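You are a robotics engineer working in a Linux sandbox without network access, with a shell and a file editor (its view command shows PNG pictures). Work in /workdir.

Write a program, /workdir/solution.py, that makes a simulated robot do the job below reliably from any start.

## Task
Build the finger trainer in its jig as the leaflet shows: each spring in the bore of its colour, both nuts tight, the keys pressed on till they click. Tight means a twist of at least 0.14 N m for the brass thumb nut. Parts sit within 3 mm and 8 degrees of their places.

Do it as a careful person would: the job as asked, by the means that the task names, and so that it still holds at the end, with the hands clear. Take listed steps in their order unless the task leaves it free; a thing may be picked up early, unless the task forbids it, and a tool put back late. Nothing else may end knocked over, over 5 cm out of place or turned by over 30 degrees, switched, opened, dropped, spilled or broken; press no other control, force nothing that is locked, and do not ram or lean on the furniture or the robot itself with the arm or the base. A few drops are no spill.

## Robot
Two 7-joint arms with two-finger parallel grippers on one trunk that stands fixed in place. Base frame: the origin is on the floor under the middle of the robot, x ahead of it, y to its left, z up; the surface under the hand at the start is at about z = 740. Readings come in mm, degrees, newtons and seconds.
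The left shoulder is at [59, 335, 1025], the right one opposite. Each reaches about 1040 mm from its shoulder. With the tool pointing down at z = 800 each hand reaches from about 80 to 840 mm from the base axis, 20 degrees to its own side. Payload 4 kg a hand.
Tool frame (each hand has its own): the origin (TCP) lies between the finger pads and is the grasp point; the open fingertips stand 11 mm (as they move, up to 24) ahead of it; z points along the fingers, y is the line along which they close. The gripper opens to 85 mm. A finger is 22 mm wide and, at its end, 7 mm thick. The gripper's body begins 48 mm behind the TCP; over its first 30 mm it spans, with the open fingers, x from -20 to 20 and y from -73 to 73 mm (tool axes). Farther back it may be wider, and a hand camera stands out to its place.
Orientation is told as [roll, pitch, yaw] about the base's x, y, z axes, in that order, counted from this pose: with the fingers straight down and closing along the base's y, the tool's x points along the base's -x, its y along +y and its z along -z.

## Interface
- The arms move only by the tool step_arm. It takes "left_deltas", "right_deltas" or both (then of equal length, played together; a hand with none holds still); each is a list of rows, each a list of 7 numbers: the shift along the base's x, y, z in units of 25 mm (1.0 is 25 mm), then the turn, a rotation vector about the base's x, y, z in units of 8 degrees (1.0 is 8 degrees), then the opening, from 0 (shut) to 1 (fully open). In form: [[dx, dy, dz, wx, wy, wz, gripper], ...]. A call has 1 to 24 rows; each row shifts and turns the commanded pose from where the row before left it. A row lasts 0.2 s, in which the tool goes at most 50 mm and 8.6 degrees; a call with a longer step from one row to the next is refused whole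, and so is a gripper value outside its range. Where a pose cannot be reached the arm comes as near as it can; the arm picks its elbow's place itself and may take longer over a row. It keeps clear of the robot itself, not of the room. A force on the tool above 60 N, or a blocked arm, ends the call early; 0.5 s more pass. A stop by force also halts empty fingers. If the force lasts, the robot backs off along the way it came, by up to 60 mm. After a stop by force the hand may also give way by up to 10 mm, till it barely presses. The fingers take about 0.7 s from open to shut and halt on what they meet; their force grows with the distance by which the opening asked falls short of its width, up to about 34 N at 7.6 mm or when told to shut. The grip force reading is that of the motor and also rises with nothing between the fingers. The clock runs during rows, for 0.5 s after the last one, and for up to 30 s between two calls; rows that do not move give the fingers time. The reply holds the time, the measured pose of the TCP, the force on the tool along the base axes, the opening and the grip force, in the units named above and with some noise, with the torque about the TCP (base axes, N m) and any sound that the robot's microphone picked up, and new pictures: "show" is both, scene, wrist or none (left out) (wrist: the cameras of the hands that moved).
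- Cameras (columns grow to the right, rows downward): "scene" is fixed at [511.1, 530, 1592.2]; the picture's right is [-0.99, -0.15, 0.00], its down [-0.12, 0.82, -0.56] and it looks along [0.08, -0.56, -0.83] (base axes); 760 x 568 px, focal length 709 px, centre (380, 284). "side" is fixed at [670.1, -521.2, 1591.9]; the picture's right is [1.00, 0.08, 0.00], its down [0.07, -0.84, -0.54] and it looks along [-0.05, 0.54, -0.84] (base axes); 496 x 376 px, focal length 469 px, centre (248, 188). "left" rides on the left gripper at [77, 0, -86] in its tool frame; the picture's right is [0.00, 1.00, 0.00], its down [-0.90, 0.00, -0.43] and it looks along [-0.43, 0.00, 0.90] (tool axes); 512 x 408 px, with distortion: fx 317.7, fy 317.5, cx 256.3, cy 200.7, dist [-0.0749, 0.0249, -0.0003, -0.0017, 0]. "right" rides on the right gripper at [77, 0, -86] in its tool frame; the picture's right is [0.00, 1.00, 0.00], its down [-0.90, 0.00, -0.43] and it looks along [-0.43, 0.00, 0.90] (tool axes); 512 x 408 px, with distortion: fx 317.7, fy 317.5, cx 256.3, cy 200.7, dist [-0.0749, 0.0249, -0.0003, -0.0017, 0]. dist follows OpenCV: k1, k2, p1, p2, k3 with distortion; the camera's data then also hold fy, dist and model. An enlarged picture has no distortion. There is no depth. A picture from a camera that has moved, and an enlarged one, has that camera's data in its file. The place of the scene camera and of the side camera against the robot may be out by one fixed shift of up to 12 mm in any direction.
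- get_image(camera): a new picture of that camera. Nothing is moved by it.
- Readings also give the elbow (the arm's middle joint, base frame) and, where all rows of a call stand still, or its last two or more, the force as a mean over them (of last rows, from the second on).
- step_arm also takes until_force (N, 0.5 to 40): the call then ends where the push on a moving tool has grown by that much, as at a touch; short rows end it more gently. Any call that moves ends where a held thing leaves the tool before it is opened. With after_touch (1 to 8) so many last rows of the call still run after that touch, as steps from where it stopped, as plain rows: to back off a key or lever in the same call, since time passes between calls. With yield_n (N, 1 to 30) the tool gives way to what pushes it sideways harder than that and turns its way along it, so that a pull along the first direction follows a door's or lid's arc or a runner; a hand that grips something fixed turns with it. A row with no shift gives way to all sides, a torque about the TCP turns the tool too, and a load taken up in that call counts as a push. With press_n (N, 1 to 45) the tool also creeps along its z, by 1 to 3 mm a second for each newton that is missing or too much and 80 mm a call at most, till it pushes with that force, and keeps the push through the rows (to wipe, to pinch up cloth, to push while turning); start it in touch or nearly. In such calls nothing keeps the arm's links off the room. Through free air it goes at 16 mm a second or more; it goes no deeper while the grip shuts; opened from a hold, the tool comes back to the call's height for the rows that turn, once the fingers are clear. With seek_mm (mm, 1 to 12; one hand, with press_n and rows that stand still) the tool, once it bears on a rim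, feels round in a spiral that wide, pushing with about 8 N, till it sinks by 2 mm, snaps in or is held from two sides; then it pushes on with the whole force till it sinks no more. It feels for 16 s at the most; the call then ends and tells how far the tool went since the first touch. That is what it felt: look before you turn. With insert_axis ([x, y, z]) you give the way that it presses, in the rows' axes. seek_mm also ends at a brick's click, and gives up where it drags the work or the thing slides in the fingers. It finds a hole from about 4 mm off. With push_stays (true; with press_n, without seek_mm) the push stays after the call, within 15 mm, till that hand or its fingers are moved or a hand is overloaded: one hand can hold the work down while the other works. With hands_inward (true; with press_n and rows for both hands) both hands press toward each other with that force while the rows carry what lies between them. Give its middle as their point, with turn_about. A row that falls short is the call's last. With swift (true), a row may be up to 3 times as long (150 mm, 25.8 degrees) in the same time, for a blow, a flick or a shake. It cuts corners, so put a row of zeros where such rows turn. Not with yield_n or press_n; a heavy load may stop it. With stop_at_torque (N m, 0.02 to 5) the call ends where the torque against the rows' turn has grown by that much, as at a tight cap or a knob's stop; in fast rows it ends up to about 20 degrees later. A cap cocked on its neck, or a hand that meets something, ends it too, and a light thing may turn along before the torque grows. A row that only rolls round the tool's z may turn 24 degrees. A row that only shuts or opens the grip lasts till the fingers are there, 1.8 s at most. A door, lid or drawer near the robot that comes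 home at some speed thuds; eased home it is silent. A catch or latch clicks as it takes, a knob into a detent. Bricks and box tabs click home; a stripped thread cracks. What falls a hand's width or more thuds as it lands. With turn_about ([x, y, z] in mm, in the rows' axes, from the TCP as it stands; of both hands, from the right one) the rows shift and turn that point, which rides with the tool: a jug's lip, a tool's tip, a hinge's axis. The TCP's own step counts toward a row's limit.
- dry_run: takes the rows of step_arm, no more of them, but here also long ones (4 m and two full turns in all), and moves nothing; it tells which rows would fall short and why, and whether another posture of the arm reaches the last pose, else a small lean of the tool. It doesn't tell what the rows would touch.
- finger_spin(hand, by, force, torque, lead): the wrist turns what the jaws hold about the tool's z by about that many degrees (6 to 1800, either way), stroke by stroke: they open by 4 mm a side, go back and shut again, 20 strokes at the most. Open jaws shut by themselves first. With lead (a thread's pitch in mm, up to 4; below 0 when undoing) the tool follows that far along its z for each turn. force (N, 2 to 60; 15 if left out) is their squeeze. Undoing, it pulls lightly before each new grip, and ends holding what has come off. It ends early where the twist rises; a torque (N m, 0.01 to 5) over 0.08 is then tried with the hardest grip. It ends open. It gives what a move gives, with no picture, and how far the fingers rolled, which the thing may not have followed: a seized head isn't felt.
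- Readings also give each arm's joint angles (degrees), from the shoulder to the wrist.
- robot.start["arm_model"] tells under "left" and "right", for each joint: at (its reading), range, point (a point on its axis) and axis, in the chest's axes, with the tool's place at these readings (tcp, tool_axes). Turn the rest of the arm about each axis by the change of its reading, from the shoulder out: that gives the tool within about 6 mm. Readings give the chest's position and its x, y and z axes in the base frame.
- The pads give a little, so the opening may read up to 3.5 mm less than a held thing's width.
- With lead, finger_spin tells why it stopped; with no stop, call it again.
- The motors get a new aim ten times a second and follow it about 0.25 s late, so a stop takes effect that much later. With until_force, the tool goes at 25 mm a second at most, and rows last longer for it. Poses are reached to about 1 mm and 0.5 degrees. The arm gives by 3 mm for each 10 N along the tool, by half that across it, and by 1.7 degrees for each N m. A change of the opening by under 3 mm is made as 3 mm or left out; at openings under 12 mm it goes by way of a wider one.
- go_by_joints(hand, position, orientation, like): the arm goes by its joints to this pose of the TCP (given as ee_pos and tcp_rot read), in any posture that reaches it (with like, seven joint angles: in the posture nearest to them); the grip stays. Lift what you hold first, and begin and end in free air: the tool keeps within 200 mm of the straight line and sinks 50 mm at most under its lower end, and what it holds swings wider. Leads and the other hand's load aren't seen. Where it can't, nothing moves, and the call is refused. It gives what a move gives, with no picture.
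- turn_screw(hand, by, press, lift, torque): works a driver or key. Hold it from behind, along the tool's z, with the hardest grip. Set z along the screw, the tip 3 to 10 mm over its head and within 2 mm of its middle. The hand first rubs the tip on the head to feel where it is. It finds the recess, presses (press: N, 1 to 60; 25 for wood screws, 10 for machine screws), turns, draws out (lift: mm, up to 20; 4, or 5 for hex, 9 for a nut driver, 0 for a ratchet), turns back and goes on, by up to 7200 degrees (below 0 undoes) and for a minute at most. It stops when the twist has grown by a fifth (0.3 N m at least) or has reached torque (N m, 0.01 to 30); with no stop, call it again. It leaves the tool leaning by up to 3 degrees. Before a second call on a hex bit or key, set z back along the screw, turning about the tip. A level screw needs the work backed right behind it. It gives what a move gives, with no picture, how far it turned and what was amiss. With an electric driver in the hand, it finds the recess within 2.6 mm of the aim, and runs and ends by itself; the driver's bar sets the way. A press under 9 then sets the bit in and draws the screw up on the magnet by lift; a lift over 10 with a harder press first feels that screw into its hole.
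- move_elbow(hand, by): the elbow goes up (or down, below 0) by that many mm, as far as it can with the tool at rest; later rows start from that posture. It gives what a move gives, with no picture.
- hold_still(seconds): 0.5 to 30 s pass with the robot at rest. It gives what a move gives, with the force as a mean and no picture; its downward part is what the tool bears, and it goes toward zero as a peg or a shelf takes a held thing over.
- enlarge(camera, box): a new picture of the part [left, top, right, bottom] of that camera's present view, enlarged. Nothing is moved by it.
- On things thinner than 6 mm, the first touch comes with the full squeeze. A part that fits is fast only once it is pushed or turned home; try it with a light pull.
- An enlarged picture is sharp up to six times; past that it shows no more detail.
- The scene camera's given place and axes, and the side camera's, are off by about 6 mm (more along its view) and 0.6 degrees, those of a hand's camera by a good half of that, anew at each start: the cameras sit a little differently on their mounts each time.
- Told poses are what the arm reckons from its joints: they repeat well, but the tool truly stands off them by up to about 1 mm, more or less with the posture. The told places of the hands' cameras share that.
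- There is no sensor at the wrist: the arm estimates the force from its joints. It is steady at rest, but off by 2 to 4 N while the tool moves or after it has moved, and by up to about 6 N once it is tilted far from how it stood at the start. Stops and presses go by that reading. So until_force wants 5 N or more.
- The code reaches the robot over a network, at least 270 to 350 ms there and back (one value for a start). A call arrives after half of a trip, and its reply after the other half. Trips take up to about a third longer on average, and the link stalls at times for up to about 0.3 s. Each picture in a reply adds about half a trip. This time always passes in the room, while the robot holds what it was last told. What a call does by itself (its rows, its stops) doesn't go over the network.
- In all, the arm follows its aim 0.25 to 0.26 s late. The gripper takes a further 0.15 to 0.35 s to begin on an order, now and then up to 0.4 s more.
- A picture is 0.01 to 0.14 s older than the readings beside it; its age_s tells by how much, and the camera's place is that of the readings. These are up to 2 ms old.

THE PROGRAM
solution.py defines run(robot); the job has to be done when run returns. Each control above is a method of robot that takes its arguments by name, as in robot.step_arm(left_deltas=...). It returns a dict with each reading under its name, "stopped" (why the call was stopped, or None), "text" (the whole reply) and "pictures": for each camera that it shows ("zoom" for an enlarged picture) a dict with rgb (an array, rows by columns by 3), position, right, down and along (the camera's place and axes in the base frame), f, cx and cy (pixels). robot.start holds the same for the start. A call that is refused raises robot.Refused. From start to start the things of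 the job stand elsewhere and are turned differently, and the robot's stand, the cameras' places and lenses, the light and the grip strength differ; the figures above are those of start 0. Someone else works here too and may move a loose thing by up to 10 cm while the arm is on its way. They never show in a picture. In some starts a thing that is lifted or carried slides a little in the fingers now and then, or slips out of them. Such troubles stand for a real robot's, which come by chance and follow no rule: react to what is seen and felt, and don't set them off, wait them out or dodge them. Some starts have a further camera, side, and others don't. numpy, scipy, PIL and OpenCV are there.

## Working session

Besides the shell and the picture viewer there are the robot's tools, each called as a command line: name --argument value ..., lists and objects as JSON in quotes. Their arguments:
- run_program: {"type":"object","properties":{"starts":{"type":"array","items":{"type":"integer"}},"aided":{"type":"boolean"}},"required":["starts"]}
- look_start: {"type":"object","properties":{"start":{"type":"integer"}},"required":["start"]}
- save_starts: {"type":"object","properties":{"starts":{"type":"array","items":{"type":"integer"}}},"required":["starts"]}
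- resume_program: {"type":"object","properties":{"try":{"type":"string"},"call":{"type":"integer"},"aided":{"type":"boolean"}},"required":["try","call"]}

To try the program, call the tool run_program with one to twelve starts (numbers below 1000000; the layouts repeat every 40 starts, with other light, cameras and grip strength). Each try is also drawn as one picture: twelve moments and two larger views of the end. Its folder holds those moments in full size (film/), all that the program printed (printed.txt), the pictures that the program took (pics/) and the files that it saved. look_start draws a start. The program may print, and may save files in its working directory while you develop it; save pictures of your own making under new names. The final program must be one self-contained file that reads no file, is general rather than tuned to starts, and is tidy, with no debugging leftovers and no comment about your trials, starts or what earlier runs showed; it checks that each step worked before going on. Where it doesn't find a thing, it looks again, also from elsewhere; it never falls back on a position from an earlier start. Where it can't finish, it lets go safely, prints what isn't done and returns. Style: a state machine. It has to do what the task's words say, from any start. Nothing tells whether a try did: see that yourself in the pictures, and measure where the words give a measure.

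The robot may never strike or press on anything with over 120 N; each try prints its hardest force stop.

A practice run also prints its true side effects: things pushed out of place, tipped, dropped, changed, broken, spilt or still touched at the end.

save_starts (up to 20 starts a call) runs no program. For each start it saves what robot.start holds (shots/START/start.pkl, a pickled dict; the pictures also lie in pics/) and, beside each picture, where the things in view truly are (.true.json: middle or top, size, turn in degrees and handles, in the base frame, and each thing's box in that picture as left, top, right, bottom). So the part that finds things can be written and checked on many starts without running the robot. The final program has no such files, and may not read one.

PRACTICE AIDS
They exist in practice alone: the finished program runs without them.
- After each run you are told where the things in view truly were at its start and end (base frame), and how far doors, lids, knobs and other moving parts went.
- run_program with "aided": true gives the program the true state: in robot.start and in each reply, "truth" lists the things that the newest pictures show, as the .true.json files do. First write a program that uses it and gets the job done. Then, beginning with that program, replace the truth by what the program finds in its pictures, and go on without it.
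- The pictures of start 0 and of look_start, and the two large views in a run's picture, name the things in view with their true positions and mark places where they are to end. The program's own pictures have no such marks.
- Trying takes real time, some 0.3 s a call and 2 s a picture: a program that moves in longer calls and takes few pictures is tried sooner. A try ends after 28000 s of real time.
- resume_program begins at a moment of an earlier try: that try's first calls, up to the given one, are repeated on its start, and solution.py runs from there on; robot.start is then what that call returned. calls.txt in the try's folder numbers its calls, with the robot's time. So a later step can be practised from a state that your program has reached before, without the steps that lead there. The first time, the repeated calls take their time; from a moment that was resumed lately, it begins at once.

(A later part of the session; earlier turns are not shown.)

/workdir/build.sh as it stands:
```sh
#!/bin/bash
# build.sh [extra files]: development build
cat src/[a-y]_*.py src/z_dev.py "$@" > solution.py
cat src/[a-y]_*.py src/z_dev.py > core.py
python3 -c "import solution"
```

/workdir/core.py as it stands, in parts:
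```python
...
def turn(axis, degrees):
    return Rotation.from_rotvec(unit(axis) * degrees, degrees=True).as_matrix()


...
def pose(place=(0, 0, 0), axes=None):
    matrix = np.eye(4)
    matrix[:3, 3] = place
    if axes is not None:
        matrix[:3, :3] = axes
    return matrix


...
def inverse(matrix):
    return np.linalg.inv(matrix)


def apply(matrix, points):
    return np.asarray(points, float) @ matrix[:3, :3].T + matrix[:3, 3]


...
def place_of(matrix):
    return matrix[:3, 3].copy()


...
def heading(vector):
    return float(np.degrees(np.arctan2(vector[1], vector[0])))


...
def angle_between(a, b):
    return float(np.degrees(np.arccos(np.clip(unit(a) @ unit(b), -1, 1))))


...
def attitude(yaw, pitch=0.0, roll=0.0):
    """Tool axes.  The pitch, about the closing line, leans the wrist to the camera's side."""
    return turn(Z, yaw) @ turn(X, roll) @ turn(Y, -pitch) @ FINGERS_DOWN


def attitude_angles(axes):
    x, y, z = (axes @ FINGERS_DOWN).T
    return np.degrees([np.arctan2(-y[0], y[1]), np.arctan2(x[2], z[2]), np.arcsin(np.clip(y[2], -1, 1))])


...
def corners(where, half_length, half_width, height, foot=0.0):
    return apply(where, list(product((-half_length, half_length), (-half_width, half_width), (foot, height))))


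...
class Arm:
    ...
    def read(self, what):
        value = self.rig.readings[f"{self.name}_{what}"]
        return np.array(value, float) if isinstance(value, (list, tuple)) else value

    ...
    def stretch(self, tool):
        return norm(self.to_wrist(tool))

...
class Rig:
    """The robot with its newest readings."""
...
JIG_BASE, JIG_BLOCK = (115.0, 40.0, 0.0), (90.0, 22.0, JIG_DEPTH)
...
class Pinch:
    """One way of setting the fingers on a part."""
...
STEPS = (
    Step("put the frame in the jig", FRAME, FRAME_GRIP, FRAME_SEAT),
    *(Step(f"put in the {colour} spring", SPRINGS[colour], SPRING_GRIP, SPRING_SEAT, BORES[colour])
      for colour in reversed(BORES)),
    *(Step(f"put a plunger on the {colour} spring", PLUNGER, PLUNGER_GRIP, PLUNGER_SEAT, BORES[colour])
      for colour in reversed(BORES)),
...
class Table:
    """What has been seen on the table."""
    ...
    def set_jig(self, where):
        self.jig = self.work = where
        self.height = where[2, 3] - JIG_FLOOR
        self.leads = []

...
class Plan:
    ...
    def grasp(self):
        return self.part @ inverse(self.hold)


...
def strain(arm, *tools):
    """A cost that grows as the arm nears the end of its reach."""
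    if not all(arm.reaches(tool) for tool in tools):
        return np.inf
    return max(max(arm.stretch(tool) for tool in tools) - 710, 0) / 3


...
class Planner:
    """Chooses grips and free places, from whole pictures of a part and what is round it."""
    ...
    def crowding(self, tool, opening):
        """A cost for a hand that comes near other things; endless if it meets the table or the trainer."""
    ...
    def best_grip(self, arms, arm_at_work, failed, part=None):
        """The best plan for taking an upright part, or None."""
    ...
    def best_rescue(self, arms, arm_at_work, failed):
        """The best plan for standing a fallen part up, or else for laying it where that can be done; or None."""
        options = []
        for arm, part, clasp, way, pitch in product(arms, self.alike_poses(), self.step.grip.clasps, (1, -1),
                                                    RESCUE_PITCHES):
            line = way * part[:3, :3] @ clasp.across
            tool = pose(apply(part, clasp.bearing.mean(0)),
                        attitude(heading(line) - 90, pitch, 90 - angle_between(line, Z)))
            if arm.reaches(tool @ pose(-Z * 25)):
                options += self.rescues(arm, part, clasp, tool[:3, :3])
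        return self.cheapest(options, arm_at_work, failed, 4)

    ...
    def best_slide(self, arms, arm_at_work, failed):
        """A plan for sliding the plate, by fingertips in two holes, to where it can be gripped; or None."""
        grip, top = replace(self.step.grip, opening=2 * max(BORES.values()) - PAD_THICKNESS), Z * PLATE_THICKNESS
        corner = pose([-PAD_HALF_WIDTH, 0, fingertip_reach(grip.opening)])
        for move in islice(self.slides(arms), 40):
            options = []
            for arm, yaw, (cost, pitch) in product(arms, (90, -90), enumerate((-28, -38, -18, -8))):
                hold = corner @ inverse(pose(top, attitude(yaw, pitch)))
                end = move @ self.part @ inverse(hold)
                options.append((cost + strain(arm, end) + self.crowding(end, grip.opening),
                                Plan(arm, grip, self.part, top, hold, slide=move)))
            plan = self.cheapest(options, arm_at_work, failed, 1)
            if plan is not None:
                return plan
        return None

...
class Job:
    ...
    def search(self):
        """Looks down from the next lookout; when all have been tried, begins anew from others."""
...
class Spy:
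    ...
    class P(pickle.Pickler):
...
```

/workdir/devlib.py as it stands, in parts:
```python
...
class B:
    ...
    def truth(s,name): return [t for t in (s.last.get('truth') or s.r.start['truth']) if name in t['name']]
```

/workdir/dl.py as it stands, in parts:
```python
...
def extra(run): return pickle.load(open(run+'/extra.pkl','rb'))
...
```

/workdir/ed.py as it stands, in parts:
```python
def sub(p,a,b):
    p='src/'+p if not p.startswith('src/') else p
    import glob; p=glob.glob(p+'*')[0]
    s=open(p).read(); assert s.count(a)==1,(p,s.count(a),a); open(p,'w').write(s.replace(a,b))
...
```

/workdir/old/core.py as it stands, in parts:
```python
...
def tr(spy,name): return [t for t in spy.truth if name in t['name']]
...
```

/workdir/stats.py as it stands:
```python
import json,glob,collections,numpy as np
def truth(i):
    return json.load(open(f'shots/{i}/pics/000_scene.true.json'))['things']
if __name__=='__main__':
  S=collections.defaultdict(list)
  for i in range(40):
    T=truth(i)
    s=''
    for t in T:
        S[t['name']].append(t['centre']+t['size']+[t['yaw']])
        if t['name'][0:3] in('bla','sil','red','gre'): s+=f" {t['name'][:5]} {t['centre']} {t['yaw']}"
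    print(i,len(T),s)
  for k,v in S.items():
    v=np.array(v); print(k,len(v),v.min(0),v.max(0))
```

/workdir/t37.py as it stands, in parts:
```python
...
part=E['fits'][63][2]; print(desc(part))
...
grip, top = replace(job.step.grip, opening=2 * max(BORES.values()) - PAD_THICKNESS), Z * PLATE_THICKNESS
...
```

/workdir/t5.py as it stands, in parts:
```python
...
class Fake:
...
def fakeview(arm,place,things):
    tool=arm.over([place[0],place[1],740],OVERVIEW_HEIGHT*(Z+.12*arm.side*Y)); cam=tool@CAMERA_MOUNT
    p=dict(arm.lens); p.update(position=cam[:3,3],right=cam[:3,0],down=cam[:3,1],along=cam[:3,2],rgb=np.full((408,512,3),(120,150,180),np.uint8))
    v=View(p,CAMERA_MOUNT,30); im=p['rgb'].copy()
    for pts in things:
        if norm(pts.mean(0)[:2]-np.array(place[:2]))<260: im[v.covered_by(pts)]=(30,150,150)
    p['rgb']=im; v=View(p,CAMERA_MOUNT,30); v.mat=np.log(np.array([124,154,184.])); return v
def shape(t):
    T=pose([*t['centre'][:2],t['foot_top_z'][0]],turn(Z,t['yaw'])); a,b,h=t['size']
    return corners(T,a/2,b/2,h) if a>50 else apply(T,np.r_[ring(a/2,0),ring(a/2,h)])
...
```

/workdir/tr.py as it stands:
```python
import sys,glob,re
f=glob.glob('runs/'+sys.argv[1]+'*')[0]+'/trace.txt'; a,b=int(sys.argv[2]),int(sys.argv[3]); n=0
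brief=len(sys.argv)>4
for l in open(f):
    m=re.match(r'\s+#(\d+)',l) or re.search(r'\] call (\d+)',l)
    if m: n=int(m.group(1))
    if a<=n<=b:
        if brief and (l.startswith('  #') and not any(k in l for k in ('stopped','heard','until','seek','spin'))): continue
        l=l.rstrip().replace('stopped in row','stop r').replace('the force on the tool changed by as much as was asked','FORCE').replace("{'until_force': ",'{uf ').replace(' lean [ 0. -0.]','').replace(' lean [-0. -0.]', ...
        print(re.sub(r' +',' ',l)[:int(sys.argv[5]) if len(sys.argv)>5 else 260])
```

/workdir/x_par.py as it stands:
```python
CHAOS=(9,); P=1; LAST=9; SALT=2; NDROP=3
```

```bash
cd /workdir && cp -r src old/src_before_tidy && cat ed.py && python3 - <<'EOF'
from ed import *
sub('a','''def attitude_angles(axes):''','''def closing_along(way, pitch):
    """Tool axes in which the fingers close along a direction."""
    return attitude(heading(way) - 90, pitch, 90 - angle_between(way, Z))


def attitude_angles(axes):''')
sub('f','''            line = way * part[:3, :3] @ clasp.across
            tool = pose(apply(part, clasp.bearing.mean(0)),
                        attitude(heading(line) - 90, pitch, 90 - angle_between(line, Z)))
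''','''            tool = pose(apply(part, clasp.bearing.mean(0)), closing_along(way * part[:3, :3] @ clasp.across, pitch))
''')
sub('f','''            for arm, yaw, (cost, pitch) in product(arms, (90, -90), enumerate((-28, -38, -18, -8))):
                hold = corner @ inverse(pose(top, attitude(yaw, pitch)))
                end = move @ self.part @ inverse(hold)
                options.append((cost + strain(arm, end) + self.crowding(end, grip.opening),
                                Plan(arm, grip, self.part, top, hold, slide=move)))
''','''            for arm, way, (cost, pitch) in product(arms, (1, -1), enumerate((-28, -38, -18, -8))):
                touch = pose(apply(self.part, top), closing_along(way * self.part[:3, 0], pitch)) @ inverse(corner)
                options.append((cost + strain(arm, move @ touch) + self.crowding(move @ touch, grip.opening),
                                Plan(arm, grip, self.part, top, inverse(touch) @ self.part, slide=move)))
''')
EOF
./build.sh && python3 t37.py | sed -n 4,12p && python3 mkstate.py 043_start99 220 && echo "CHAOS=(); P=0; LAST=9; SALT=0" > x_par.py && ./build.sh state.py x_chaos.py x_par.py; ls runs/043_start99; sed -n 215,224p runs/043_start99/calls.txt | cut -c1-150
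```

```text
def sub(p,a,b):
    p='src/'+p if not p.startswith('src/') else p
    import glob; p=glob.glob(p+'*')[0]
    s=open(p).read(); assert s.count(a)==1,(p,s.count(a),a); open(p,'w').write(s.replace(a,b))
def between(p,a,b,new):
    import glob; p=glob.glob('src/'+p+'*')[0]
    s=open(p).read(); assert s.count(a)==1,(p,s.count(a),a); i=s.index(a); j=s.index(b,i+1) if b else len(s); open(p,'w').write(s[:i]+new+s[j:])
rescue None
40
[ 798.47 -109.06  746.15] yaw 76.8 lean [-29.    6.7]
[ 808.38 -107.7   746.15] yaw 69.8 lean [-27.9  10.2]
[ 788.57 -110.42  746.15] yaw 76.8 lean [-29.    6.7]
[ 798.47 -109.06  746.15] yaw 69.8 lean [-27.9  10.2]
[ 778.66 -111.78  746.15] yaw 83.8 lean [-29.6   3.1]
[ 2.  20.6  2.6 24.5  4.  26.1  7.6 29.4  1.8 26.2 14.1 52.7 32.7 50.5 52.4 48.3 68.8 46.1  5.9 56. ]
('[ 798.47 -109.06  746.15] yaw 76.8 lean [-29.    6.7]', 'right', array([-172.2 ,  -28.  ,   -0.09]), array([ 806.15, -108.05,  773.09]))
calls.txt
extra.pkl
film
film.png
log.pkl
pics
printed.txt
solution.py
trace.txt
215 335.9 s step_arm
216 337.6 s step_arm
217 339.0 s step_arm
218 340.6 s step_arm
219 342.3 s step_arm
220 344.0 s step_arm
221 345.8 s step_arm
222 347.6 s step_arm
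223 348.0 s get_image
224 349.5 s step_arm
```

resume_program --try "043_start99" --call 220 --aided true

```text
start 99: the program ran to its end; ended at 419 s after 47 calls; force stops 0; side effects: none; picture: runs/044_start99/film.png
truly, at the start (base frame, mm): black trainer frame middle [812.0, 76.0, 775.0], turned -97.0 degrees; silver guide plate middle [828.0, -158.0, 755.0], turned -96.0 degrees; yellow spring middle [632.0, 275.0, 776.0], turned -67.0 degrees; white plunger middle [543.0, 346.0, 765.0], turned -67.0 degrees; red spring middle [593.0, 367.0, 776.0], turned -67.0 degrees; white plunger middle [563.0, 300.0, 765.0], turned -67.0 degrees; green spring middle [652.0, 229.0, 776.0], turned -67.0 degrees; white plunger middle [583.0, 254.0, 765.0], turned -67.0 degrees; blue spring middle [613.0, 321.0, 776.0], turned -67.0 degrees; white plunger middle [602.0, 208.0, 765.0], turned -67.0 degrees; teal finger key middle [574.0, -88.0, 747.0], turned -64.0 degrees; teal finger key middle [632.0, -278.0, 747.0], turned -63.0 degrees; teal finger key middle [706.0, -174.0, 747.0], turned -127.0 degrees; teal finger key middle [615.0, -126.0, 747.0], turned -64.0 degrees; brass thumb nut middle [788.0, -313.0, 752.0], turned -68.0 degrees; brass thumb nut middle [706.0, -308.0, 752.0], turned -67.0 degrees
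truly, at the end (base frame, mm): black trainer frame middle [701.0, 0.0, 785.0], turned -90.0 degrees; silver guide plate middle [702.0, 1.0, 806.0], turned -90.0 degrees; yellow spring middle [701.0, 33.0, 778.0], turned -67.0 degrees; white plunger middle [701.0, 33.0, 807.0], turned -67.0 degrees; red spring middle [701.0, 11.0, 778.0], turned -68.0 degrees; white plunger middle [701.0, 11.0, 807.0], turned -68.0 degrees; green spring middle [701.0, -11.0, 778.0], turned -68.0 degrees; white plunger middle [701.0, -11.0, 807.0], turned -68.0 degrees; blue spring middle [701.0, -33.0, 778.0], turned -68.0 degrees; white plunger middle [702.0, -33.0, 807.0], turned -67.0 degrees; teal finger key middle [574.0, -88.0, 747.0], turned -64.0 degrees; teal finger key middle [632.0, -278.0, 747.0], turned -63.0 degrees; teal finger key middle [706.0, -174.0, 747.0], turned -127.0 degrees; teal finger key middle [615.0, -126.0, 747.0], turned -64.0 degrees; brass thumb nut middle [788.0, -313.0, 752.0], turned -68.0 degrees; brass thumb nut middle [706.0, -308.0, 752.0], turned -67.0 degrees
The finger trainer is built.
9:SURVEY>SLIDE@236 9:FIND>FIND@243 | sim 419s real 80s calls 267
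```

```bash
cd /workdir && cat src/[a-y]_*.py > solution.py; for s in 147 79 75 90; do echo "== $s"; cat runs/043_start$s/printed.txt | cut -c1-400; done; python3 tr.py 043_start79 250 290 b 220 | cut -c1-210; echo; python3 tr.py 043_start90 322 345 b 220 | cut -c1-210
```

```text
== 147
The finger trainer is built.
4:SURVEY>FIND@118 4:SURVEY>FIND@128 8:FIND>FIND@207 9:FIND>FIND@230 [drop9] 9:AIM>LOST@250 9:SURVEY>FIND@262 9:FIND>FIND@270 9:FIND>FIND@272 9:SURVEY>FIND@281 9:FIND>FIND@283 9:SURVEY>FIND@319 9:(5>0) [drop9] 9:AIM>LOST@378 [drop9] 9:AIM>LOST@398 | sim 683s real 803s calls 431
== 79
The finger trainer is built.
4:SURVEY>FIND@118 4:FIND>FIND@121 5:FIND>FIND@143 5:SURVEY>FIND@153 7:FIND>FIND@195 [drop9] 9:AIM>LOST@246 9:PICK>FIND@263 9:PICK>FIND@277 9:(0>0) [drop9] 9:AIM>LOST@318 [drop9] 9:AIM>LOST@337 | sim 564s real 660s calls 364
== 75
The finger trainer is built.
5:FIND>FIND@116 9:PICK>FIND@205 9:PICK>FIND@215 [drop9] 9:AIM>LOST@234 9:SURVEY>SLIDE@250 [drop9] 9:AIM>LOST@271 [drop9] 9:AIM>LOST@290 | sim 494s real 599s calls 320
== 90
The finger trainer is built.
5:FIND>FIND@120 7:AIM>LOST@169 7:SURVEY>FIND@181 7:SURVEY>FIND@190 7:(97>0) 8:SURVEY>FIND@247 8:FIND>FIND@249 8:FIND>FIND@252 8:FIND>FIND@254 8:FIND>FIND@256 8:SURVEY>FIND@265 8:SURVEY>FIND@274 9:FIND>FIND@304 [drop9] 9:AIM>LOST@315 9:PICK>LOST@337 9:(3>0) [drop9] 9:AIM>LOST@383 9:SURVEY>SLIDE@399 9:(0>0) [drop9] 9:AIM>LOST@444 | sim 734s real 851s calls 473
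SURVEY [put on the guide plate] call 251 t=394
 fit68 pic94 any_pose lead [766.78 -96.47 752.36] [([767.2, -96.7, 742.9], 0), ([767.2, -96.7, 742.9], 0), ([767, -96.7, 743], 3)]
 plan None [767.18 -96.72 739.92] yaw -107.3 tilt 0 rest None w 24.5 37 crowd 12.4 right [-107.33 -18. -0. ] flip 0 stretch 706 cpu 0.7
 TRUTH [([767, -96, 743], -107, 180)]
PICK [put on the guide plate] call 258 t=401
 fit69 pic97 plate [766.86 -97.03 739.8 ] yaw -107.3 q0.98
 fit70 pic97 plate [766.86 -97.04 739.77] yaw -107.3 q0.98 marks 0.90
 #261 409.3 r 8x [ -0.4 -0.3 -32.3] {uf 8} -> [772.4, -79.7, 774] [0.6, 18.1, -107.4] F[-1.1, -0.5, 2.6] w38.1 stop r 8 (right hand): FORCE
 TRUTH [([767, -96, 743], -107, 180)]
FIND [put on the guide plate] call 263 t=412
SURVEY [put on the guide plate] call 265 t=414
 fit71 pic101 any_pose lead [766.96 -96.53 752.36] [([767.2, -97, 742.7], 0), ([767.2, -97, 742.7], 0), ([767.1, -97, 742.8], 2)]
 plan None [767.21 -96.98 739.74] yaw -107.3 tilt 0 rest None w 24.5 37 crowd 9.9 right [-107.34 -18. -0. ] flip 0 stretch 706 cpu 0.8
 TRUTH [([767, -96, 743], -107, 180)]
PICK [put on the guide plate] call 272 t=420
 fit72 pic104 plate [766.83 -97.26 739.78] yaw -107.3 q0.98
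 fit73 pic104 plate [766.83 -97.26 739.78] yaw -107.3 q0.98 marks 0.90
 #275 428.9 r 8x [ -0.4 -0.2 -32. ] {uf 8} -> [773.3, -80.2, 774] [0, 18.2, -107.4] F[0.4, 0.5, 1.9] w38.1 stop r 8 (right hand): FORCE
 TRUTH [([767, -96, 743], -107, 180)]
FIND [put on the guide plate] call 277 t=432
SURVEY [put on the guide plate] call 279 t=434
 fit74 pic108 any_pose lead [766.77 -96.55 752.36] [([767.2, -96.9, 743], 0), ([767.2, -96.9, 743], 0), ([767.2, -96.9, 743], 0)]
 plan None [767.18 -96.88 739.95] yaw 72.6 tilt 0 rest 0 w 24.5 38.5 crowd 0.0 right [-107.37 -0. -0. ] flip None stretch 723 cpu 2.1
 TRUTH [([767, -96, 743], -107, 180)]
PICK [put on the guide plate] call 290 t=448

 fit72 pic128 any_pose lead [822.96 -25.33 752.39] [([825.4, -24.7, 746.7], 2), ([825.4, -24.6, 746.9], 0)]
 plan None [825.48 -24.8 743.74] yaw 148.1 lean [-0.7 2.4] tilt 2 rest 0 w 24.5 38.5 crowd 0.0 left [148.01 -28. 1.66] flip None stretch 675 cpu 1.1
 TRUTH [([826, -24, 746], -32, 178)]
PICK [put on the guide plate] call 331 t=500
 fit73 pic133 plate [826.24 -26.21 743.02] yaw 148.2 lean [-0.7 2.4] q1.00
 #335 510.9 l 8x [ -0.2 -0.8 -32.4] {uf 8} -> [798.2, -7.9, 767.3] [1.7, 28, 149.1] F[0.4, -0.8, 1] w38.5
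 #337 514.1 l 3x [ 0. 0. 32.] -> [798, -8, 799.4] [1.7, 28, 149.1] F[-0.3, -1, -0.5] w0.0 stop r 3 (left hand): the held thing left the tool
 TRUTH [([821, -24, 746], -30, 178)]
LOST [put on the guide plate] call 337 t=514
 TRUTH [([821, -24, 746], -30, 178)]
FIND [put on the guide plate] call 340 t=519
SURVEY [put on the guide plate] call 343 t=526
```

```bash
cd /workdir && python3 tr.py 043_start147 240 275 b 220 | cut -c1-210; echo; grep -n "PICK\|FIND" runs/043_start75/trace.txt | head -60 | cut -c1-100 | tail -40
```

```text
 fit61 pic90 plate [ 801.92 -170.98 752.09] yaw 104.1 q1.00
 fit62 pic90 plate [ 801.96 -170.95 751.88] yaw 104.1 q1.00 marks 1.00
 fit63 pic90 plate [ 804.23 -170.26 740.52] yaw 104.7 q0.35
 fit64 pic90 plate [ 804.18 -169.78 740.57] yaw 104.8 q0.36 marks 1.00
 plan None [ 801.96 -170.95 751.88] yaw -75.9 tilt 0 rest None w 24.5 37 crowd 0.0 right [-75.89 -18. 12. ] flip 0 stretch 708 cpu 1.0
PICK [put on the guide plate] call 242 t=373
 fit65 pic91 plate [ 801.67 -171.33 751.95] yaw -75.8 q0.99
 fit66 pic91 plate [ 801.67 -171.32 751.96] yaw -75.8 q0.99 marks 0.70
 #245 381.7 r 8x [ -0.8 -0.4 -32. ] {uf 8} -> [799.1, -178.4, 774.4] [12.6, 17.8, -72.1] F[-0.4, 0.6, 0.5] w37.2
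 TRUTH [([802, -170, 785], -75, 5)]
AIM [put on the guide plate] call 247 t=385
CHAOS 9 0 7
 TRUTH [([855, -133, 749], -111, 175)]
LOST [put on the guide plate] call 250 t=390
 TRUTH [([855, -133, 749], -111, 175)]
FIND [put on the guide plate] call 253 t=393
SURVEY [put on the guide plate] call 255 t=395
 fit67 pic96 any_pose lead [ 852.85 -134.22 752.47] []
 TRUTH [([855, -133, 749], -111, 175)]
FIND [put on the guide plate] call 262 t=401
SEARCH [put on the guide plate] call 262 t=401
FIND [put on the guide plate] call 264 t=406
SEARCH [put on the guide plate] call 264 t=406
FIND [put on the guide plate] call 266 t=409
SEARCH [put on the guide plate] call 266 t=409
FIND [put on the guide plate] call 268 t=412
FIND [put on the guide plate] call 270 t=414
FIND [put on the guide plate] call 272 t=416
SURVEY [put on the guide plate] call 274 t=418

12:FIND [put the frame in the jig] call 14 t=22
18:FIND [put the frame in the jig] call 17 t=24
21:FIND [put the frame in the jig] call 19 t=28
26:PICK [put the frame in the jig] call 22 t=31
53:FIND [put in the blue spring] call 36 t=56
57:PICK [put in the blue spring] call 39 t=60
87:FIND [put in the green spring] call 57 t=88
91:PICK [put in the green spring] call 60 t=91
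118:FIND [put in the red spring] call 75 t=115
122:PICK [put in the red spring] call 78 t=119
149:FIND [put in the yellow spring] call 93 t=144
153:PICK [put in the yellow spring] call 96 t=147
183:FIND [put a plunger on the blue spring] call 114 t=174
185:FIND [put a plunger on the blue spring] call 116 t=176
189:PICK [put a plunger on the blue spring] call 119 t=180
219:FIND [put a plunger on the green spring] call 137 t=206
223:PICK [put a plunger on the green spring] call 140 t=209
253:FIND [put a plunger on the red spring] call 158 t=235
257:PICK [put a plunger on the red spring] call 161 t=238
284:FIND [put a plunger on the yellow spring] call 176 t=261
288:PICK [put a plunger on the yellow spring] call 179 t=265
316:FIND [put on the guide plate] call 195 t=289
324:PICK [put on the guide plate] call 199 t=296
333:FIND [put on the guide plate] call 205 t=310
340:PICK [put on the guide plate] call 208 t=312
350:FIND [put on the guide plate] call 215 t=330
359:PICK [put on the guide plate] call 225 t=343
378:FIND [put on the guide plate] call 237 t=368
395:FIND [put on the guide plate] call 255 t=397
403:PICK [put on the guide plate] call 264 t=409
420:FIND [put on the guide plate] call 274 t=428
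428:PICK [put on the guide plate] call 283 t=436
445:FIND [put on the guide plate] call 293 t=454
453:PICK [put on the guide plate] call 302 t=462
```

```bash
cd /workdir && sed -n 314,378p runs/043_start75/trace.txt | cut -c1-260
```

```text
    TRUTH [([701.0, 32.0, 807.0], -106.0, 0), ([701.0, 10.0, 807.0], -105.0, 0), ([701.0, -12.0, 807.0], -106.0, 0), ([700.0, -34.0, 807.0], -105.0, 0)]
NEXT_STEP [put a plunger on the yellow spring] call 195 t=289
FIND [put on the guide plate] call 195 t=289
  #196 292.8 l  12x [-219.4  294.8   49.8]  -> [481.1, 341.9, 949.6] [0.0, 18.1, 89.9] F[1.1, -1.3, 0.8] w17.6  
  #197 296.1 r  12x [256.5 221.6 -28.5]  -> [736.9, -118.0, 920.2] [0.2, 18.0, -90.1] F[-0.7, -0.8, -1.3] w21.9  
    fit57 pic66 plate_outline [819.99 -50.85 751.56] yaw 110.1 lean [0. 0.] q1.00
    fit58 pic66 plate_outline [820.12 -50.82 751.12] yaw 110.1 lean [0. 0.] q1.00 marks 1.00
    fit59 pic66 plate_outline [824.01 -50.94 740.27] yaw 110.1 lean [-0.  0.] q0.33
    fit60 pic66 plate_outline [823.99 -50.91 740.3 ] yaw 110.1 lean [-0.  0.] q0.32 marks 1.00
    plan None [820.12 -50.82 751.12] yaw -69.9 lean [0. 0.] tilt 0 rest None w 24.5 37 crowd 0.0 right [-69.88 -18.    21.  ] flip 0 stretch 706 cpu 1.0
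PICK [put on the guide plate] call 199 t=296
  #200 300.9 r  10x [  78.5   58.  -114.3]  -> [814.9, -60.6, 806.6] [22.1, 16.9, -63.0] F[-0.8, -1.5, -1.5] w37.3  
    fit61 pic67 plate_outline [820.17 -50.63 751.25] yaw -69.8 lean [0. 0.] q1.00
    fit62 pic67 plate_outline [820.16 -50.63 751.27] yaw -69.8 lean [0. 0.] q1.00 marks 1.00
  #202 304.3 r  8x [ -0.1   0.3 -32. ] {'until_force': 8} -> [814.8, -60.0, 774.1] [22.1, 16.9, -63.0] F[-0.4, -0.5, -0.5] w37.3  
  #203 306.0 r  1x [0. 0. 0.]  -> [817.7, -59.8, 784.8] [23.0, 16.9, -62.9] F[-0.9, -0.1, 6.8] w5.9  
  #204 308.0 r  1x [0. 0. 0.]  -> [817.5, -60.0, 784.9] [23.0, 16.9, -62.9] F[-0.6, 0.3, -1.5] w36.7  
  #205 309.5 r  3x [ 0.  0. 32.]  -> [815.2, -59.7, 807.2] [22.0, 16.8, -63.3] F[-0.5, -0.6, -1.2] w36.7  
    TRUTH [([822.0, -50.0, 755.0], -69.0, 0)]
FIND [put on the guide plate] call 205 t=310
  #206 312.3 r  10x [-75.1 -82.1 113.7]  -> [739.7, -142.6, 920.8] [0.3, 17.9, -89.9] F[0.1, -0.7, -2.8] w36.7  
    fit63 pic69 plate_outline [820.93 -50.76 751.59] yaw 110.5 lean [0. 0.] q1.00
    fit64 pic69 plate_outline [821.03 -50.7  751.23] yaw 110.5 lean [0. 0.] q1.00 marks 1.00
    fit65 pic69 plate_outline [824.68 -49.2  740.29] yaw 110.5 lean [-0. -0.] q0.32
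    fit66 pic69 plate_outline [824.67 -49.2  740.33] yaw 110.5 lean [-0. -0.] q0.32 marks 1.00
    plan None [821.03 -50.7  751.23] yaw 110.5 lean [0. 0.] tilt 0 rest None w 24.5 37 crowd 0.0 right [110.54 -18.   -21.  ] flip 180 stretch 708 cpu 1.0
PICK [put on the guide plate] call 208 t=312
  #209 320.1 r  24x [ 66.9  93.1 -58.6]  -> [805.8, -49.1, 862.1] [-22.3, 16.8, 104.0] F[-1.3, 1.2, 0.0] w36.7  
  #210 321.7 r  3x [  4.2   2.3 -55.8]  -> [810.3, -46.1, 806.9] [-22.1, 16.8, 104.0] F[-0.2, 0.3, -0.3] w36.7  
    fit67 pic70 plate_outline [820.9  -49.95 751.67] yaw 110.6 lean [0. 0.] q0.99
    fit68 pic70 plate_outline [820.87 -49.98 751.79] yaw 110.6 lean [ 0. -0.] q0.99 marks 0.70
  #212 324.8 r  7x [  0.9   0.5 -30.9] {'until_force': 8} -> [811.5, -45.7, 776.0] [-22.1, 16.8, 104.1] F[-0.3, 0.6, 1.2] w36.7  
  #213 326.5 r  1x [0. 0. 0.]  -> [811.9, -44.8, 780.8] [-22.4, 16.8, 104.0] F[-1.9, 0.9, 5.2] w0.0  
  #214 328.3 r  1x [0. 0. 0.]  -> [811.6, -44.9, 780.7] [-22.4, 16.7, 104.0] F[-0.3, 1.1, 0.3] w36.7  
  #215 329.8 r  3x [ 0.  0. 32.]  -> [811.3, -46.4, 808.4] [-22.0, 17.1, 104.1] F[-1.0, 0.8, -0.8] w36.7  
    TRUTH [([838.0, -44.0, 755.0], -71.0, 0)]
FIND [put on the guide plate] call 215 t=330
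  #216 335.4 r  24x [-64.9 -87.7 110.5]  -> [746.5, -133.5, 917.8] [-1.8, 17.8, -104.8] F[1.0, 0.5, -0.6] w36.7  
  #217 336.9 r  3x [-5.6 -8.   2.7]  -> [740.7, -141.2, 920.6] [0.2, 17.6, -90.2] F[0.3, -1.1, -0.1] w36.7  
SURVEY [put on the guide plate] call 218 t=337
  #220 339.6 r  4x [-43.7  53.7 -13. ]  -> [697.3, -87.1, 907.7] [0.0, -1.9, -90.1] F[0.3, 1.5, -0.4] w36.7  
  #223 343.1 r  8x [ 78.6  -1.9 -18.9]  -> [776.0, -89.6, 889.0] [22.9, 16.6, -83.2] F[-1.2, -1.0, -0.8] w36.7  
    fit69 pic74 any_pose lead [837.72 -42.68 752.25] [([837.6, -45.0, 754.9], 0), ([837.6, -45.0, 754.9], 0), ([837.6, -45.0, 754.9], 0)]
    plan None [837.59 -45.   751.9 ] yaw 108.9 lean [ 0. -0.] tilt 0 rest None w 24.5 37 crowd 8.4 left [108.9 -28.   -9. ] flip 180 stretch 713 cpu 0.8
    TRUTH [([838.0, -44.0, 755.0], -71.0, 0)]
PICK [put on the guide plate] call 225 t=343
  #226 348.5 r  14x [-295.4 -250.4   61.6]  -> [480.9, -339.8, 951.0] [0.1, 18.1, -89.9] F[1.0, -0.4, -1.4] w36.7  
  #227 353.2 l  19x [ 343.3 -352.8 -144.2]  -> [824.0, -11.8, 804.5] [-10.2, 27.6, 104.1] F[1.7, -0.2, 1.8] w37.5  
    fit70 pic77 plate_outline [837.82 -45.29 752.08] yaw 109.0 lean [ 0. -0.] q1.00
    fit71 pic77 plate_outline [837.82 -45.3  752.12] yaw 109.0 lean [ 0. -0.] q1.00 marks 1.00
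  #229 356.6 l  8x [ -0.3   0.1 -31.5] {'until_force': 8} -> [824.1, -11.7, 773.5] [-10.1, 27.6, 104.1] F[2.4, 1.5, 1.7] w37.5  
  #230 358.2 l  1x [0. 0. 0.]  -> [824.3, -11.8, 774.3] [-10.2, 27.6, 104.1] F[1.8, 1.4, 3.1] w24.3  
  #231 359.7 l  3x [ 0.  0. 32.]  -> [823.8, -11.0, 806.1] [-10.1, 27.5, 104.1] F[1.4, 0.5, -0.4] w24.3  
    TRUTH [([838.0, -44.0, 787.0], -72.0, 3)]
AIM [put on the guide plate] call 231 t=360
  #232 360.9 l  2x [-3.3  3.3  0. ]  -> [820.2, -8.6, 805.4] [-10.2, 27.6, 104.1] F[2.4, -0.5, 1.4] w24.3  
  #233 363.4 l  8x [-71.8  69.6  94.9]  -> [749.2, 61.1, 900.8] [-10.3, 27.5, 89.8] F[2.2, 0.4, 0.3] w39.2  
  #234 365.0 l  1x [0. 0. 0.]  -> [749.3, 61.0, 900.6] [-10.3, 27.5, 89.9] F[2.2, 0.3, 0.3] w0.0  
CHAOS 9 4 8
    TRUTH [([781.0, 16.0, 743.0], -92.0, 0)]
LOST [put on the guide plate] call 234 t=365
  #235 366.6 l  1x [0. 0. 0.]  -> [749.4, 61.1, 900.7] [-10.3, 27.5, 89.9] F[2.2, 0.3, 0.4] w34.8  
  #236 368.3 l  4x [-9.5 73.  16.8]  -> [739.3, 134.1, 917.1] [0.0, 18.2, 89.8] F[1.2, -0.7, 0.5] w34.8  
    TRUTH [([781.0, 16.0, 743.0], -92.0, 0)]
FIND [put on the guide plate] call 237 t=368
```

```bash
cd /workdir && cat > t38.py <<'EOF'
import glob,re,collections
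rows=[]
for f in sorted(glob.glob('runs/*/trace.txt')):
    T=open(f).read().split('\n')
    for i,l in enumerate(T):
        if l.startswith('PICK [put on the guide plate]') or l.startswith('PICK [put on the guide'):
            pl=next((T[j] for j in range(i-1,max(i-4,0),-1) if T[j].startswith('    plan')),None)
            if not pl: continue
            m=re.search(r'(left|right) \[([^\]]*)\]',pl)
            if not m: continue
            ang=[float(x) for x in m.group(2).split()]
            pos=re.findall(r'\[([^\]]*)\]',pl)[0].split()
            rest=re.search(r'rest (\S+)',pl); crowd=re.search(r'crowd (\S+)',pl)
            j=next(j for j in range(i+1,len(T)) if re.match('[A-Z_]+ \[',T[j]) or j==len(T)-1)
            seg=T[i:j]; tr=[x for x in seg if 'TRUTH' in x]
            g=[x for x in seg if ' 1x [0. 0. 0.]' in x]
            d=[x for x in seg if 'until_force' in x]
            z=lambda s: float(re.search(r'-> \[([^\]]*)\]',s).group(1).split(',')[2])
            rise=(z(g[0])-z(d[0])) if g and d else None
            rows.append((abs(round(ang[2])),ang[1],f.split('/')[1],pos,rest and rest.group(1),crowd and crowd.group(1),m.group(1),T[j].split()[0],rise and round(rise,1),g and g[0].split(' w')[1].split()[0],tr[-1][-22:] if tr else ''))
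C=collections.defaultdict(collections.Counter)
for r in rows:
    if r[4] in(None,'None'): C[r[0]][r[7]]+=1
for k in sorted(C): print(k,dict(C[k]))
for r in sorted(rows,key=lambda r:r[0]):
    if r[0]>=14 or (r[7] not in('AIM','SET_DOWN')): print(r)
EOF
python3 t38.py 2>&1 | cut -c1-200; cat t5.py
```

```text
/workdir/t38.py:14: SyntaxWarning: invalid escape sequence '\['
  j=next(j for j in range(i+1,len(T)) if re.match('[A-Z_]+ \[',T[j]) or j==len(T)-1)
0 {'AIM': 83, 'NEXT_STEP': 1, 'FIND': 4}
5 {'AIM': 15}
9 {'AIM': 16, 'NEXT_STEP': 1}
12 {'AIM': 21, 'LOST': 1}
15 {'AIM': 5, 'NEXT_STEP': 1}
18 {'AIM': 5}
21 {'AIM': 5, 'FIND': 2}
(0, -28.0, '018_start18', ['-110.99', '-28.', '-0.'], None, None, 'right', 'NEXT_STEP', 0.3, '24.0', '0, 787.0], -111.0, 0)]')
(0, -18.0, '038_start38', ['580.36', '-30.09', '740.09'], 'None', '0.0', 'right', 'FIND', None, [], '.0, 743.0], -91.0, 0)]')
(0, -18.0, '038_start53', ['521.69', '-117.51', '740.37'], 'None', '0.0', 'right', 'FIND', None, [], '.0, 743.0], -91.0, 0)]')
(0, -18.0, '043_start79', ['767.18', '-96.72', '739.92'], 'None', '12.4', 'right', 'FIND', -0.4, '38.1', ' 743.0], -107.0, 180)]')
(0, -18.0, '043_start79', ['767.21', '-96.98', '739.74'], 'None', '9.9', 'right', 'FIND', -0.2, '38.1', ' 743.0], -107.0, 180)]')
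(2, -28.0, '043_start90', ['825.48', '-24.8', '743.74'], '0', '0.0', 'left', 'LOST', 0.7, '24.1', ', 746.0], -30.0, 178)]')
(9, -28.0, '018_start9', ['-105.19', '-28.', '9.'], None, None, 'right', 'NEXT_STEP', 0.9, '24.4', '0, 787.0], -104.0, 3)]')
(12, -18.0, '043_start227', ['801.5', '-171.11', '751.67'], 'None', '0.0', 'right', 'LOST', 0.9, '24.8', '.0, 755.0], -75.0, 0)]')
(14, 0.0, '024_start20', ['645.99', '44.94', '746.49'], '0', '0.4', 'left', 'SET_DOWN', 0.4, '24.1', ', 782.0], -103.0, 15)]')
(15, -28.0, '015_start0', ['-78.99', '-28.', '15.'], None, None, 'right', 'AIM', 0.8, '24.9', '.0, 787.0], -79.0, 0)]')
(15, -28.0, '016_start0', ['-78.98', '-28.', '15.'], None, None, 'right', 'AIM', 0.4, '24.9', '.0, 787.0], -79.0, 0)]')
(15, -18.0, '018_start10', ['-100.03', '-18.', '15.'], None, None, 'right', 'NEXT_STEP', -0.2, '24.8', '0, 787.0], -100.0, 0)]')
(15, -18.0, '023_start10', ['834.94', '-62.04', '752.4'], 'None', '0.0', 'right', 'AIM', 0.0, '24.8', '0, 786.0], -100.0, 0)]')
(15, -18.0, '024_start10', ['836.32', '-62.86', '752.07'], 'None', '0.0', 'right', 'AIM', 0.5, '24.8', '0, 787.0], -100.0, 0)]')
(15, -18.0, '043_start90', ['835.33', '-63.42', '751.84'], 'None', '0.0', 'right', 'AIM', 0.4, '24.8', '0, 787.0], -100.0, 0)]')
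(18, -18.0, '015_start1', ['-95.15', '-18.', '18.'], None, None, 'right', 'AIM', 0.7, '24.5', '.0, 787.0], -95.0, 0)]')
(18, -18.0, '017_start2', ['121.9', '-18.', '-18.'], None, None, 'right', 'AIM', 31.7, '37.2', '.0, 787.0], -58.0, 0)]')
(18, -18.0, '025_start112', ['806.49', '-120.1', '752.19'], 'None', '0.0', 'right', 'AIM', 1.0, '24.8', '')
(18, -18.0, '038_start32', ['808.13', '-121.75', '752.46'], 'None', '0.0', 'right', 'AIM', 0.4, '24.3', '.0, 787.0], -67.0, 0)]')
(18, -18.0, '043_start72', ['806.45', '-121.34', '751.35'], 'None', '0.0', 'right', 'AIM', -0.3, '24.4', '.0, 787.0], -67.0, 0)]')
(21, -18.0, '020_start12', ['-71.35', '-18.', '21.'], None, None, 'right', 'AIM', 0.5, '24.5', '')
(21, -18.0, '020_start14', ['-60.51', '-18.', '21.'], None, None, 'right', 'AIM', 0.7, '24.3', '')
(21, -18.0, '025_start115', ['821.2', '-49.21', '752.83'], 'None', '0.0', 'right', 'AIM', 0.3, '24.3', '')
(21, -18.0, '038_start35', ['821.09', '-49.94', '752.17'], 'None', '0.0', 'right', 'AIM', 0.3, '24.5', '.0, 787.0], -70.0, 0)]')
(21, -18.0, '038_start53', ['826.15', '-111.07', '751.51'], 'None', '2.9', 'right', 'AIM', 0.6, '24.3', '.0, 787.0], -70.0, 0)]')
(21, -18.0, '043_start75', ['820.12', '-50.82', '751.12'], 'None', '0.0', 'right', 'FIND', 10.7, '5.9', '.0, 755.0], -69.0, 0)]')
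(21, -18.0, '043_start75', ['821.03', '-50.7', '751.23'], 'None', '0.0', 'right', 'FIND', 4.8, '0.0', '.0, 755.0], -71.0, 0)]')
(24, 0.0, '036_start31', ['847.99', '-16.01', '747.44'], '0', '0.0', 'right', 'SET_DOWN', 0.2, '24.1', '0, 784.0], -30.0, 24)]')
from core import *
import stats,pickle,time,collections,sys
class Fake:
    def __init__(s,i): s.start=pickle.load(open(f'shots/{i}/start.pkl','rb'))
def fakeview(arm,place,things):
    tool=arm.over([place[0],place[1],740],OVERVIEW_HEIGHT*(Z+.12*arm.side*Y)); cam=tool@CAMERA_MOUNT
    p=dict(arm.lens); p.update(position=cam[:3,3],right=cam[:3,0],down=cam[:3,1],along=cam[:3,2],rgb=np.full((408,512,3),(120,150,180),np.uint8))
    v=View(p,CAMERA_MOUNT,30); im=p['rgb'].copy()
    for pts in things:
        if norm(pts.mean(0)[:2]-np.array(place[:2]))<260: im[v.covered_by(pts)]=(30,150,150)
    p['rgb']=im; v=View(p,CAMERA_MOUNT,30); v.mat=np.log(np.array([124,154,184.])); return v
def shape(t):
    T=pose([*t['centre'][:2],t['foot_top_z'][0]],turn(Z,t['yaw'])); a,b,h=t['size']
    return corners(T,a/2,b/2,h) if a>50 else apply(T,np.r_[ring(a/2,0),ring(a/2,h)])
if __name__=='__main__':
  C=collections.Counter(); t0=time.time()
  for i in range(40):
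    rig=Rig(Fake(i)); T=stats.truth(i); tb=Table(); tb.set_jig(pose([700,0,750],turn(Z,-90))); arm=rig.left; s=''
    left=list(T)
    for st in STEPS:
        if st.tighten: continue
        c=[t for t in left if st.kind.name in t['name']]
        if not c: continue
        t=min(c,key=lambda t:norm(np.array(t['centre'][:2])-[700,0])); P=pose([*t['centre'][:2],t['foot_top_z'][0]],turn(Z,t['yaw']*st.kind.long))
        if P[1,3]*arm.side<-20: arm=rig.left if P[1,3]>0 else rig.right
        v=fakeview(arm,place_of(P),[shape(x) for x in left]+[corners(tb.jig,*JIG_BASE,-10)]); left.remove(t)
        pl=Planner(tb,[v],st,P); plan=pl.best_grip(rig.arms,arm,[])
        if plan is None: s+=f" NONE:{st.kind.name}{t['centre'][:2]}"; continue
        arm=plan.arm; a=attitude_angles(plan.grasp[:3,:3]).round(); cr=pl.crowding(plan.grasp,plan.grip.opening)
        C[st.kind.name[-6:],arm.name[0],a[1]]+=1
        if plan.flip is None or cr>3 or st.kind is PLATE or arm.stretch(plan.grasp)>718: s+=f" {st.kind.name[-6:]}{t['centre'][:2]} {arm.name[0]}{a} {'STAGE' if plan.flip is None else ''} x{plan.waist[0]:.0f} c{cr:.0f} s{arm.stretch(plan.grasp):.0f};"
    print(i,s)
  print(sorted((k[0],k[1],int(k[2]),n) for k,n in C.items()),time.time()-t0)
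```

```bash
cd /workdir && ./build.sh; cat src/[a-y]_*.py > solution.py; cat > t39.py <<'EOF'
from t5 import *
import core
st=STEPS[9]
def plans(i,rolls,extra):
    rig=Rig(Fake(i)); T=stats.truth(i); tb=Table(); tb.set_jig(pose([700,0,750],turn(Z,-90)))
    for s in STEPS[:9]: tb.built.append((s.kind,tb.work@pose([s.x,0,s.seat.height])))
    left=[t for t in T if any(k in t['name'] for k in('plate','key','nut'))]
    t=[t for t in left if 'plate' in t['name']][0]; P=pose([*t['centre'][:2],t['foot_top_z'][0]],turn(Z,t['yaw']))
    arm=rig.left if P[1,3]>0 else rig.right
    v=fakeview(arm,place_of(P),[shape(x) for x in left]+[corners(tb.jig,*JIG_BASE,-10)])
    pin=tuple(Pinch((0, pitch, side * roll), x, roll / 2 - pitch / 5 + abs(x) / 6+extra(roll)) for roll, pitch, side, x in product(rolls, (-18, -28), (1, -1), (0, 25, -25)))
    s2=replace(st,grip=replace(st.grip,pinches=pin)); pl=Planner(tb,[v],s2,P); plan=pl.best_grip(rig.arms,arm,[])
    if plan is None: return t,'NONE'
    a=attitude_angles(plan.grasp[:3,:3]).round()
    return t,f"{plan.arm.name[0]}{a[1:]} {'STAGE' if plan.flip is None else ''} x{plan.waist[0]:.0f} c{pl.crowding(plan.grasp,plan.grip.opening):.0f} s{plan.arm.stretch(plan.grasp):.0f}"
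for i in range(40):
    t,a=plans(i,(0,5,9,12,15,18,21),lambda r:0); _,b=plans(i,(0,5,9,12,15,18),lambda r:0)
    print(i,t['centre'][:2],t['yaw'],a,'' if a==b else '   =>  '+b)
EOF
python3 t39.py
```

```text
0 [797.0, -35.0] -79.0 r[-18.  15.]  x0 c0 s703 
1 [861.0, -123.0] -95.0 r[-18.  18.]  x0 c0 s708 
2 [849.0, -107.0] -58.0 r[-18. -18.]  x0 c0 s705 
3 [773.0, -55.0] -99.0 r[-28.   0.]  x0 c0 s701 
4 [811.0, -159.0] -59.0 r[-28.  -5.]  x0 c0 s715 
5 [826.0, -163.0] -73.0 r[-18.  18.]  x0 c0 s707 
6 [797.0, -126.0] -107.0 r[-28.   0.]  x0 c0 s694 
7 [792.0, -164.0] -106.0 r[-18.   0.]  x0 c0 s711 
8 [803.0, -109.0] -107.0 r[-28.   0.]  x0 c0 s703 
9 [819.0, -23.0] -105.0 r[-28.   9.]  x0 c0 s697 
10 [835.0, -63.0] -100.0 r[-18.  15.]  x0 c0 s704 
11 [798.0, -125.0] -92.0 r[-18.   9.]  x0 c0 s696 
12 [832.0, -148.0] -71.0 r[-18.  21.]  x0 c0 s702    =>  r[-18. -18.]  x0 c0 s696
13 [812.0, -116.0] -86.0 r[-18.  12.]  x0 c0 s705 
14 [812.0, -139.0] -61.0 r[-18.  21.]  x0 c0 s706    =>  r[-18. -18.]  x0 c0 s663
15 [800.0, -84.0] -88.0 r[-18.  12.]  x0 c0 s696 
16 [792.0, -187.0] -79.0 r[-18.   9.]  x0 c0 s705 
17 [791.0, -119.0] -94.0 r[-18.   5.]  x0 c0 s708 
18 [793.0, -65.0] -111.0 r[-28.   0.]  x0 c0 s689 
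19 [828.0, -158.0] -96.0 r[-18.  12.]  x0 c0 s700 
20 [809.0, -29.0] -71.0 r[-18.  18.]  x0 c0 s712 
21 [810.0, -159.0] -91.0 r[-18.   9.]  x0 c0 s705 
22 [816.0, -48.0] -114.0 r[-28.   0.]  x0 c0 s711 
23 [795.0, -116.0] -87.0 r[-18.   9.]  x0 c0 s702 
24 [813.0, -132.0] -103.0 r[-28.   5.]  x0 c0 s697 
25 [803.0, -155.0] -82.0 r[-18.  12.]  x0 c0 s697 
26 [808.0, -159.0] -104.0 r[-18.   5.]  x0 c0 s702 
27 [802.0, -171.0] -76.0 r[-18.  12.]  x0 c0 s707 
28 [837.0, -99.0] -111.0 r[-28.   5.]  x0 c0 s706 
29 [816.0, -85.0] -93.0 r[-18.  12.]  x0 c0 s705 
30 [778.0, -144.0] -94.0 r[-28.   0.]  x0 c1 s708 
31 [800.0, -66.0] -110.0 r[-28.   0.]  x0 c0 s700 
32 [807.0, -121.0] -67.0 r[-18.  18.]  x0 c0 s704 
33 [831.0, -39.0] -93.0 r[-18.  18.]  x0 c0 s699 
34 [800.0, -173.0] -95.0 r[-18.   5.]  x0 c0 s709 
35 [821.0, -50.0] -70.0 r[-18.  21.]  x0 c0 s708    =>  l[-28.  -9.]  x0 c0 s713
36 [800.0, -55.0] -106.0 r[-28.   0.]  x0 c0 s711 
37 [811.0, -90.0] -97.0 r[-18.   9.]  x0 c0 s709 
38 [807.0, -97.0] -91.0 r[-18.   9.]  x0 c0 s711 
39 [803.0, -132.0] -104.0 r[-28.   0.]  x0 c0 s708 
```

```bash
cd /workdir && python3 - <<'EOF'
s=open('t39.py').read()
s=s[:s.index('for i in range(40):')]+'''for i in range(40):
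    t,a=plans(i,(0,5,9,12,15,18,21),lambda r:0); _,b=plans(i,(0,5,9,12,15,18,21),lambda r:max(r-15,0)**2/2); _,c=plans(i,(0,5,9,12,15),lambda r:0)
    if a!=c: print(i,t['centre'][:2],t['yaw'],a,'  |  ',b,'  |  ',c)
'''
open('t39.py','w').write(s)
EOF
python3 t39.py; grep -h -A3 "fit.*jig_outline" runs/043_start*/trace.txt | grep "marks" | awk '{print $4,$5,$6,$7}' | head -30
```

```text
1 [861.0, -123.0] -95.0 r[-18.  18.]  x0 c0 s708   |   r[-28.  15.]  x0 c0 s717   |   r[-28.  15.]  x0 c0 s717
2 [849.0, -107.0] -58.0 r[-18. -18.]  x0 c0 s705   |   r[-18. -18.]  x0 c0 s705   |   r[-18. -15.]  x0 c0 s721
5 [826.0, -163.0] -73.0 r[-18.  18.]  x0 c0 s707   |   r[-18.  15.]  x0 c0 s722   |   r[-18.  15.]  x0 c0 s722
12 [832.0, -148.0] -71.0 r[-18.  21.]  x0 c0 s702   |   r[-18. -15.]  x0 c0 s712   |   r[-18. -15.]  x0 c0 s712
14 [812.0, -139.0] -61.0 r[-18.  21.]  x0 c0 s706   |   r[-28.  -9.]  x0 c0 s709   |   r[-28.  -9.]  x0 c0 s709
20 [809.0, -29.0] -71.0 r[-18.  18.]  x0 c0 s712   |   l[-28.  -5.]  x0 c0 s714   |   l[-28.  -5.]  x0 c0 s714
32 [807.0, -121.0] -67.0 r[-18.  18.]  x0 c0 s704   |   r[-18.  15.]  x0 c0 s719   |   r[-18.  15.]  x0 c0 s719
33 [831.0, -39.0] -93.0 r[-18.  18.]  x0 c0 s699   |   r[-18.  15.]  x0 c0 s714   |   r[-18.  15.]  x0 c0 s714
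35 [821.0, -50.0] -70.0 r[-18.  21.]  x0 c0 s708   |   l[-28.  -9.]  x0 c0 s713   |   l[-28.  -9.]  x0 c0 s713
[700.48 -0.51 749.6 ]
[700.46 -0.67 750.47] yaw
[700.33 1.02 749.38] yaw
[700.31 0.87 750.22] yaw
[700.37 -3.24 750.25] yaw
[700.35 -3.38 751.09] yaw
[700.8 0.82 749.3 ]
[700.78 0.65 750.14] yaw
[699.57 -0.21 748.92] yaw
[699.55 -0.4 749.71] yaw
[700.43 0.64 749.26] yaw
[700.41 0.48 750.07] yaw
[697.97 1.5 748.85] yaw
[697.97 1.51 748.92] yaw
[699.54 -1.06 749.44] yaw
[699.52 -1.22 750.25] yaw
[699.34 -0.56 749.82] yaw
[699.33 -0.66 750.36] yaw
[699.69 -1.4 749.57] yaw
[699.69 -1.56 750.39] yaw
[701.03 1.49 749.47] yaw
[701. 1.32 750.33] yaw
[701.96 0.07 749.81] yaw
[701.95 -0.07 750.63] yaw
```

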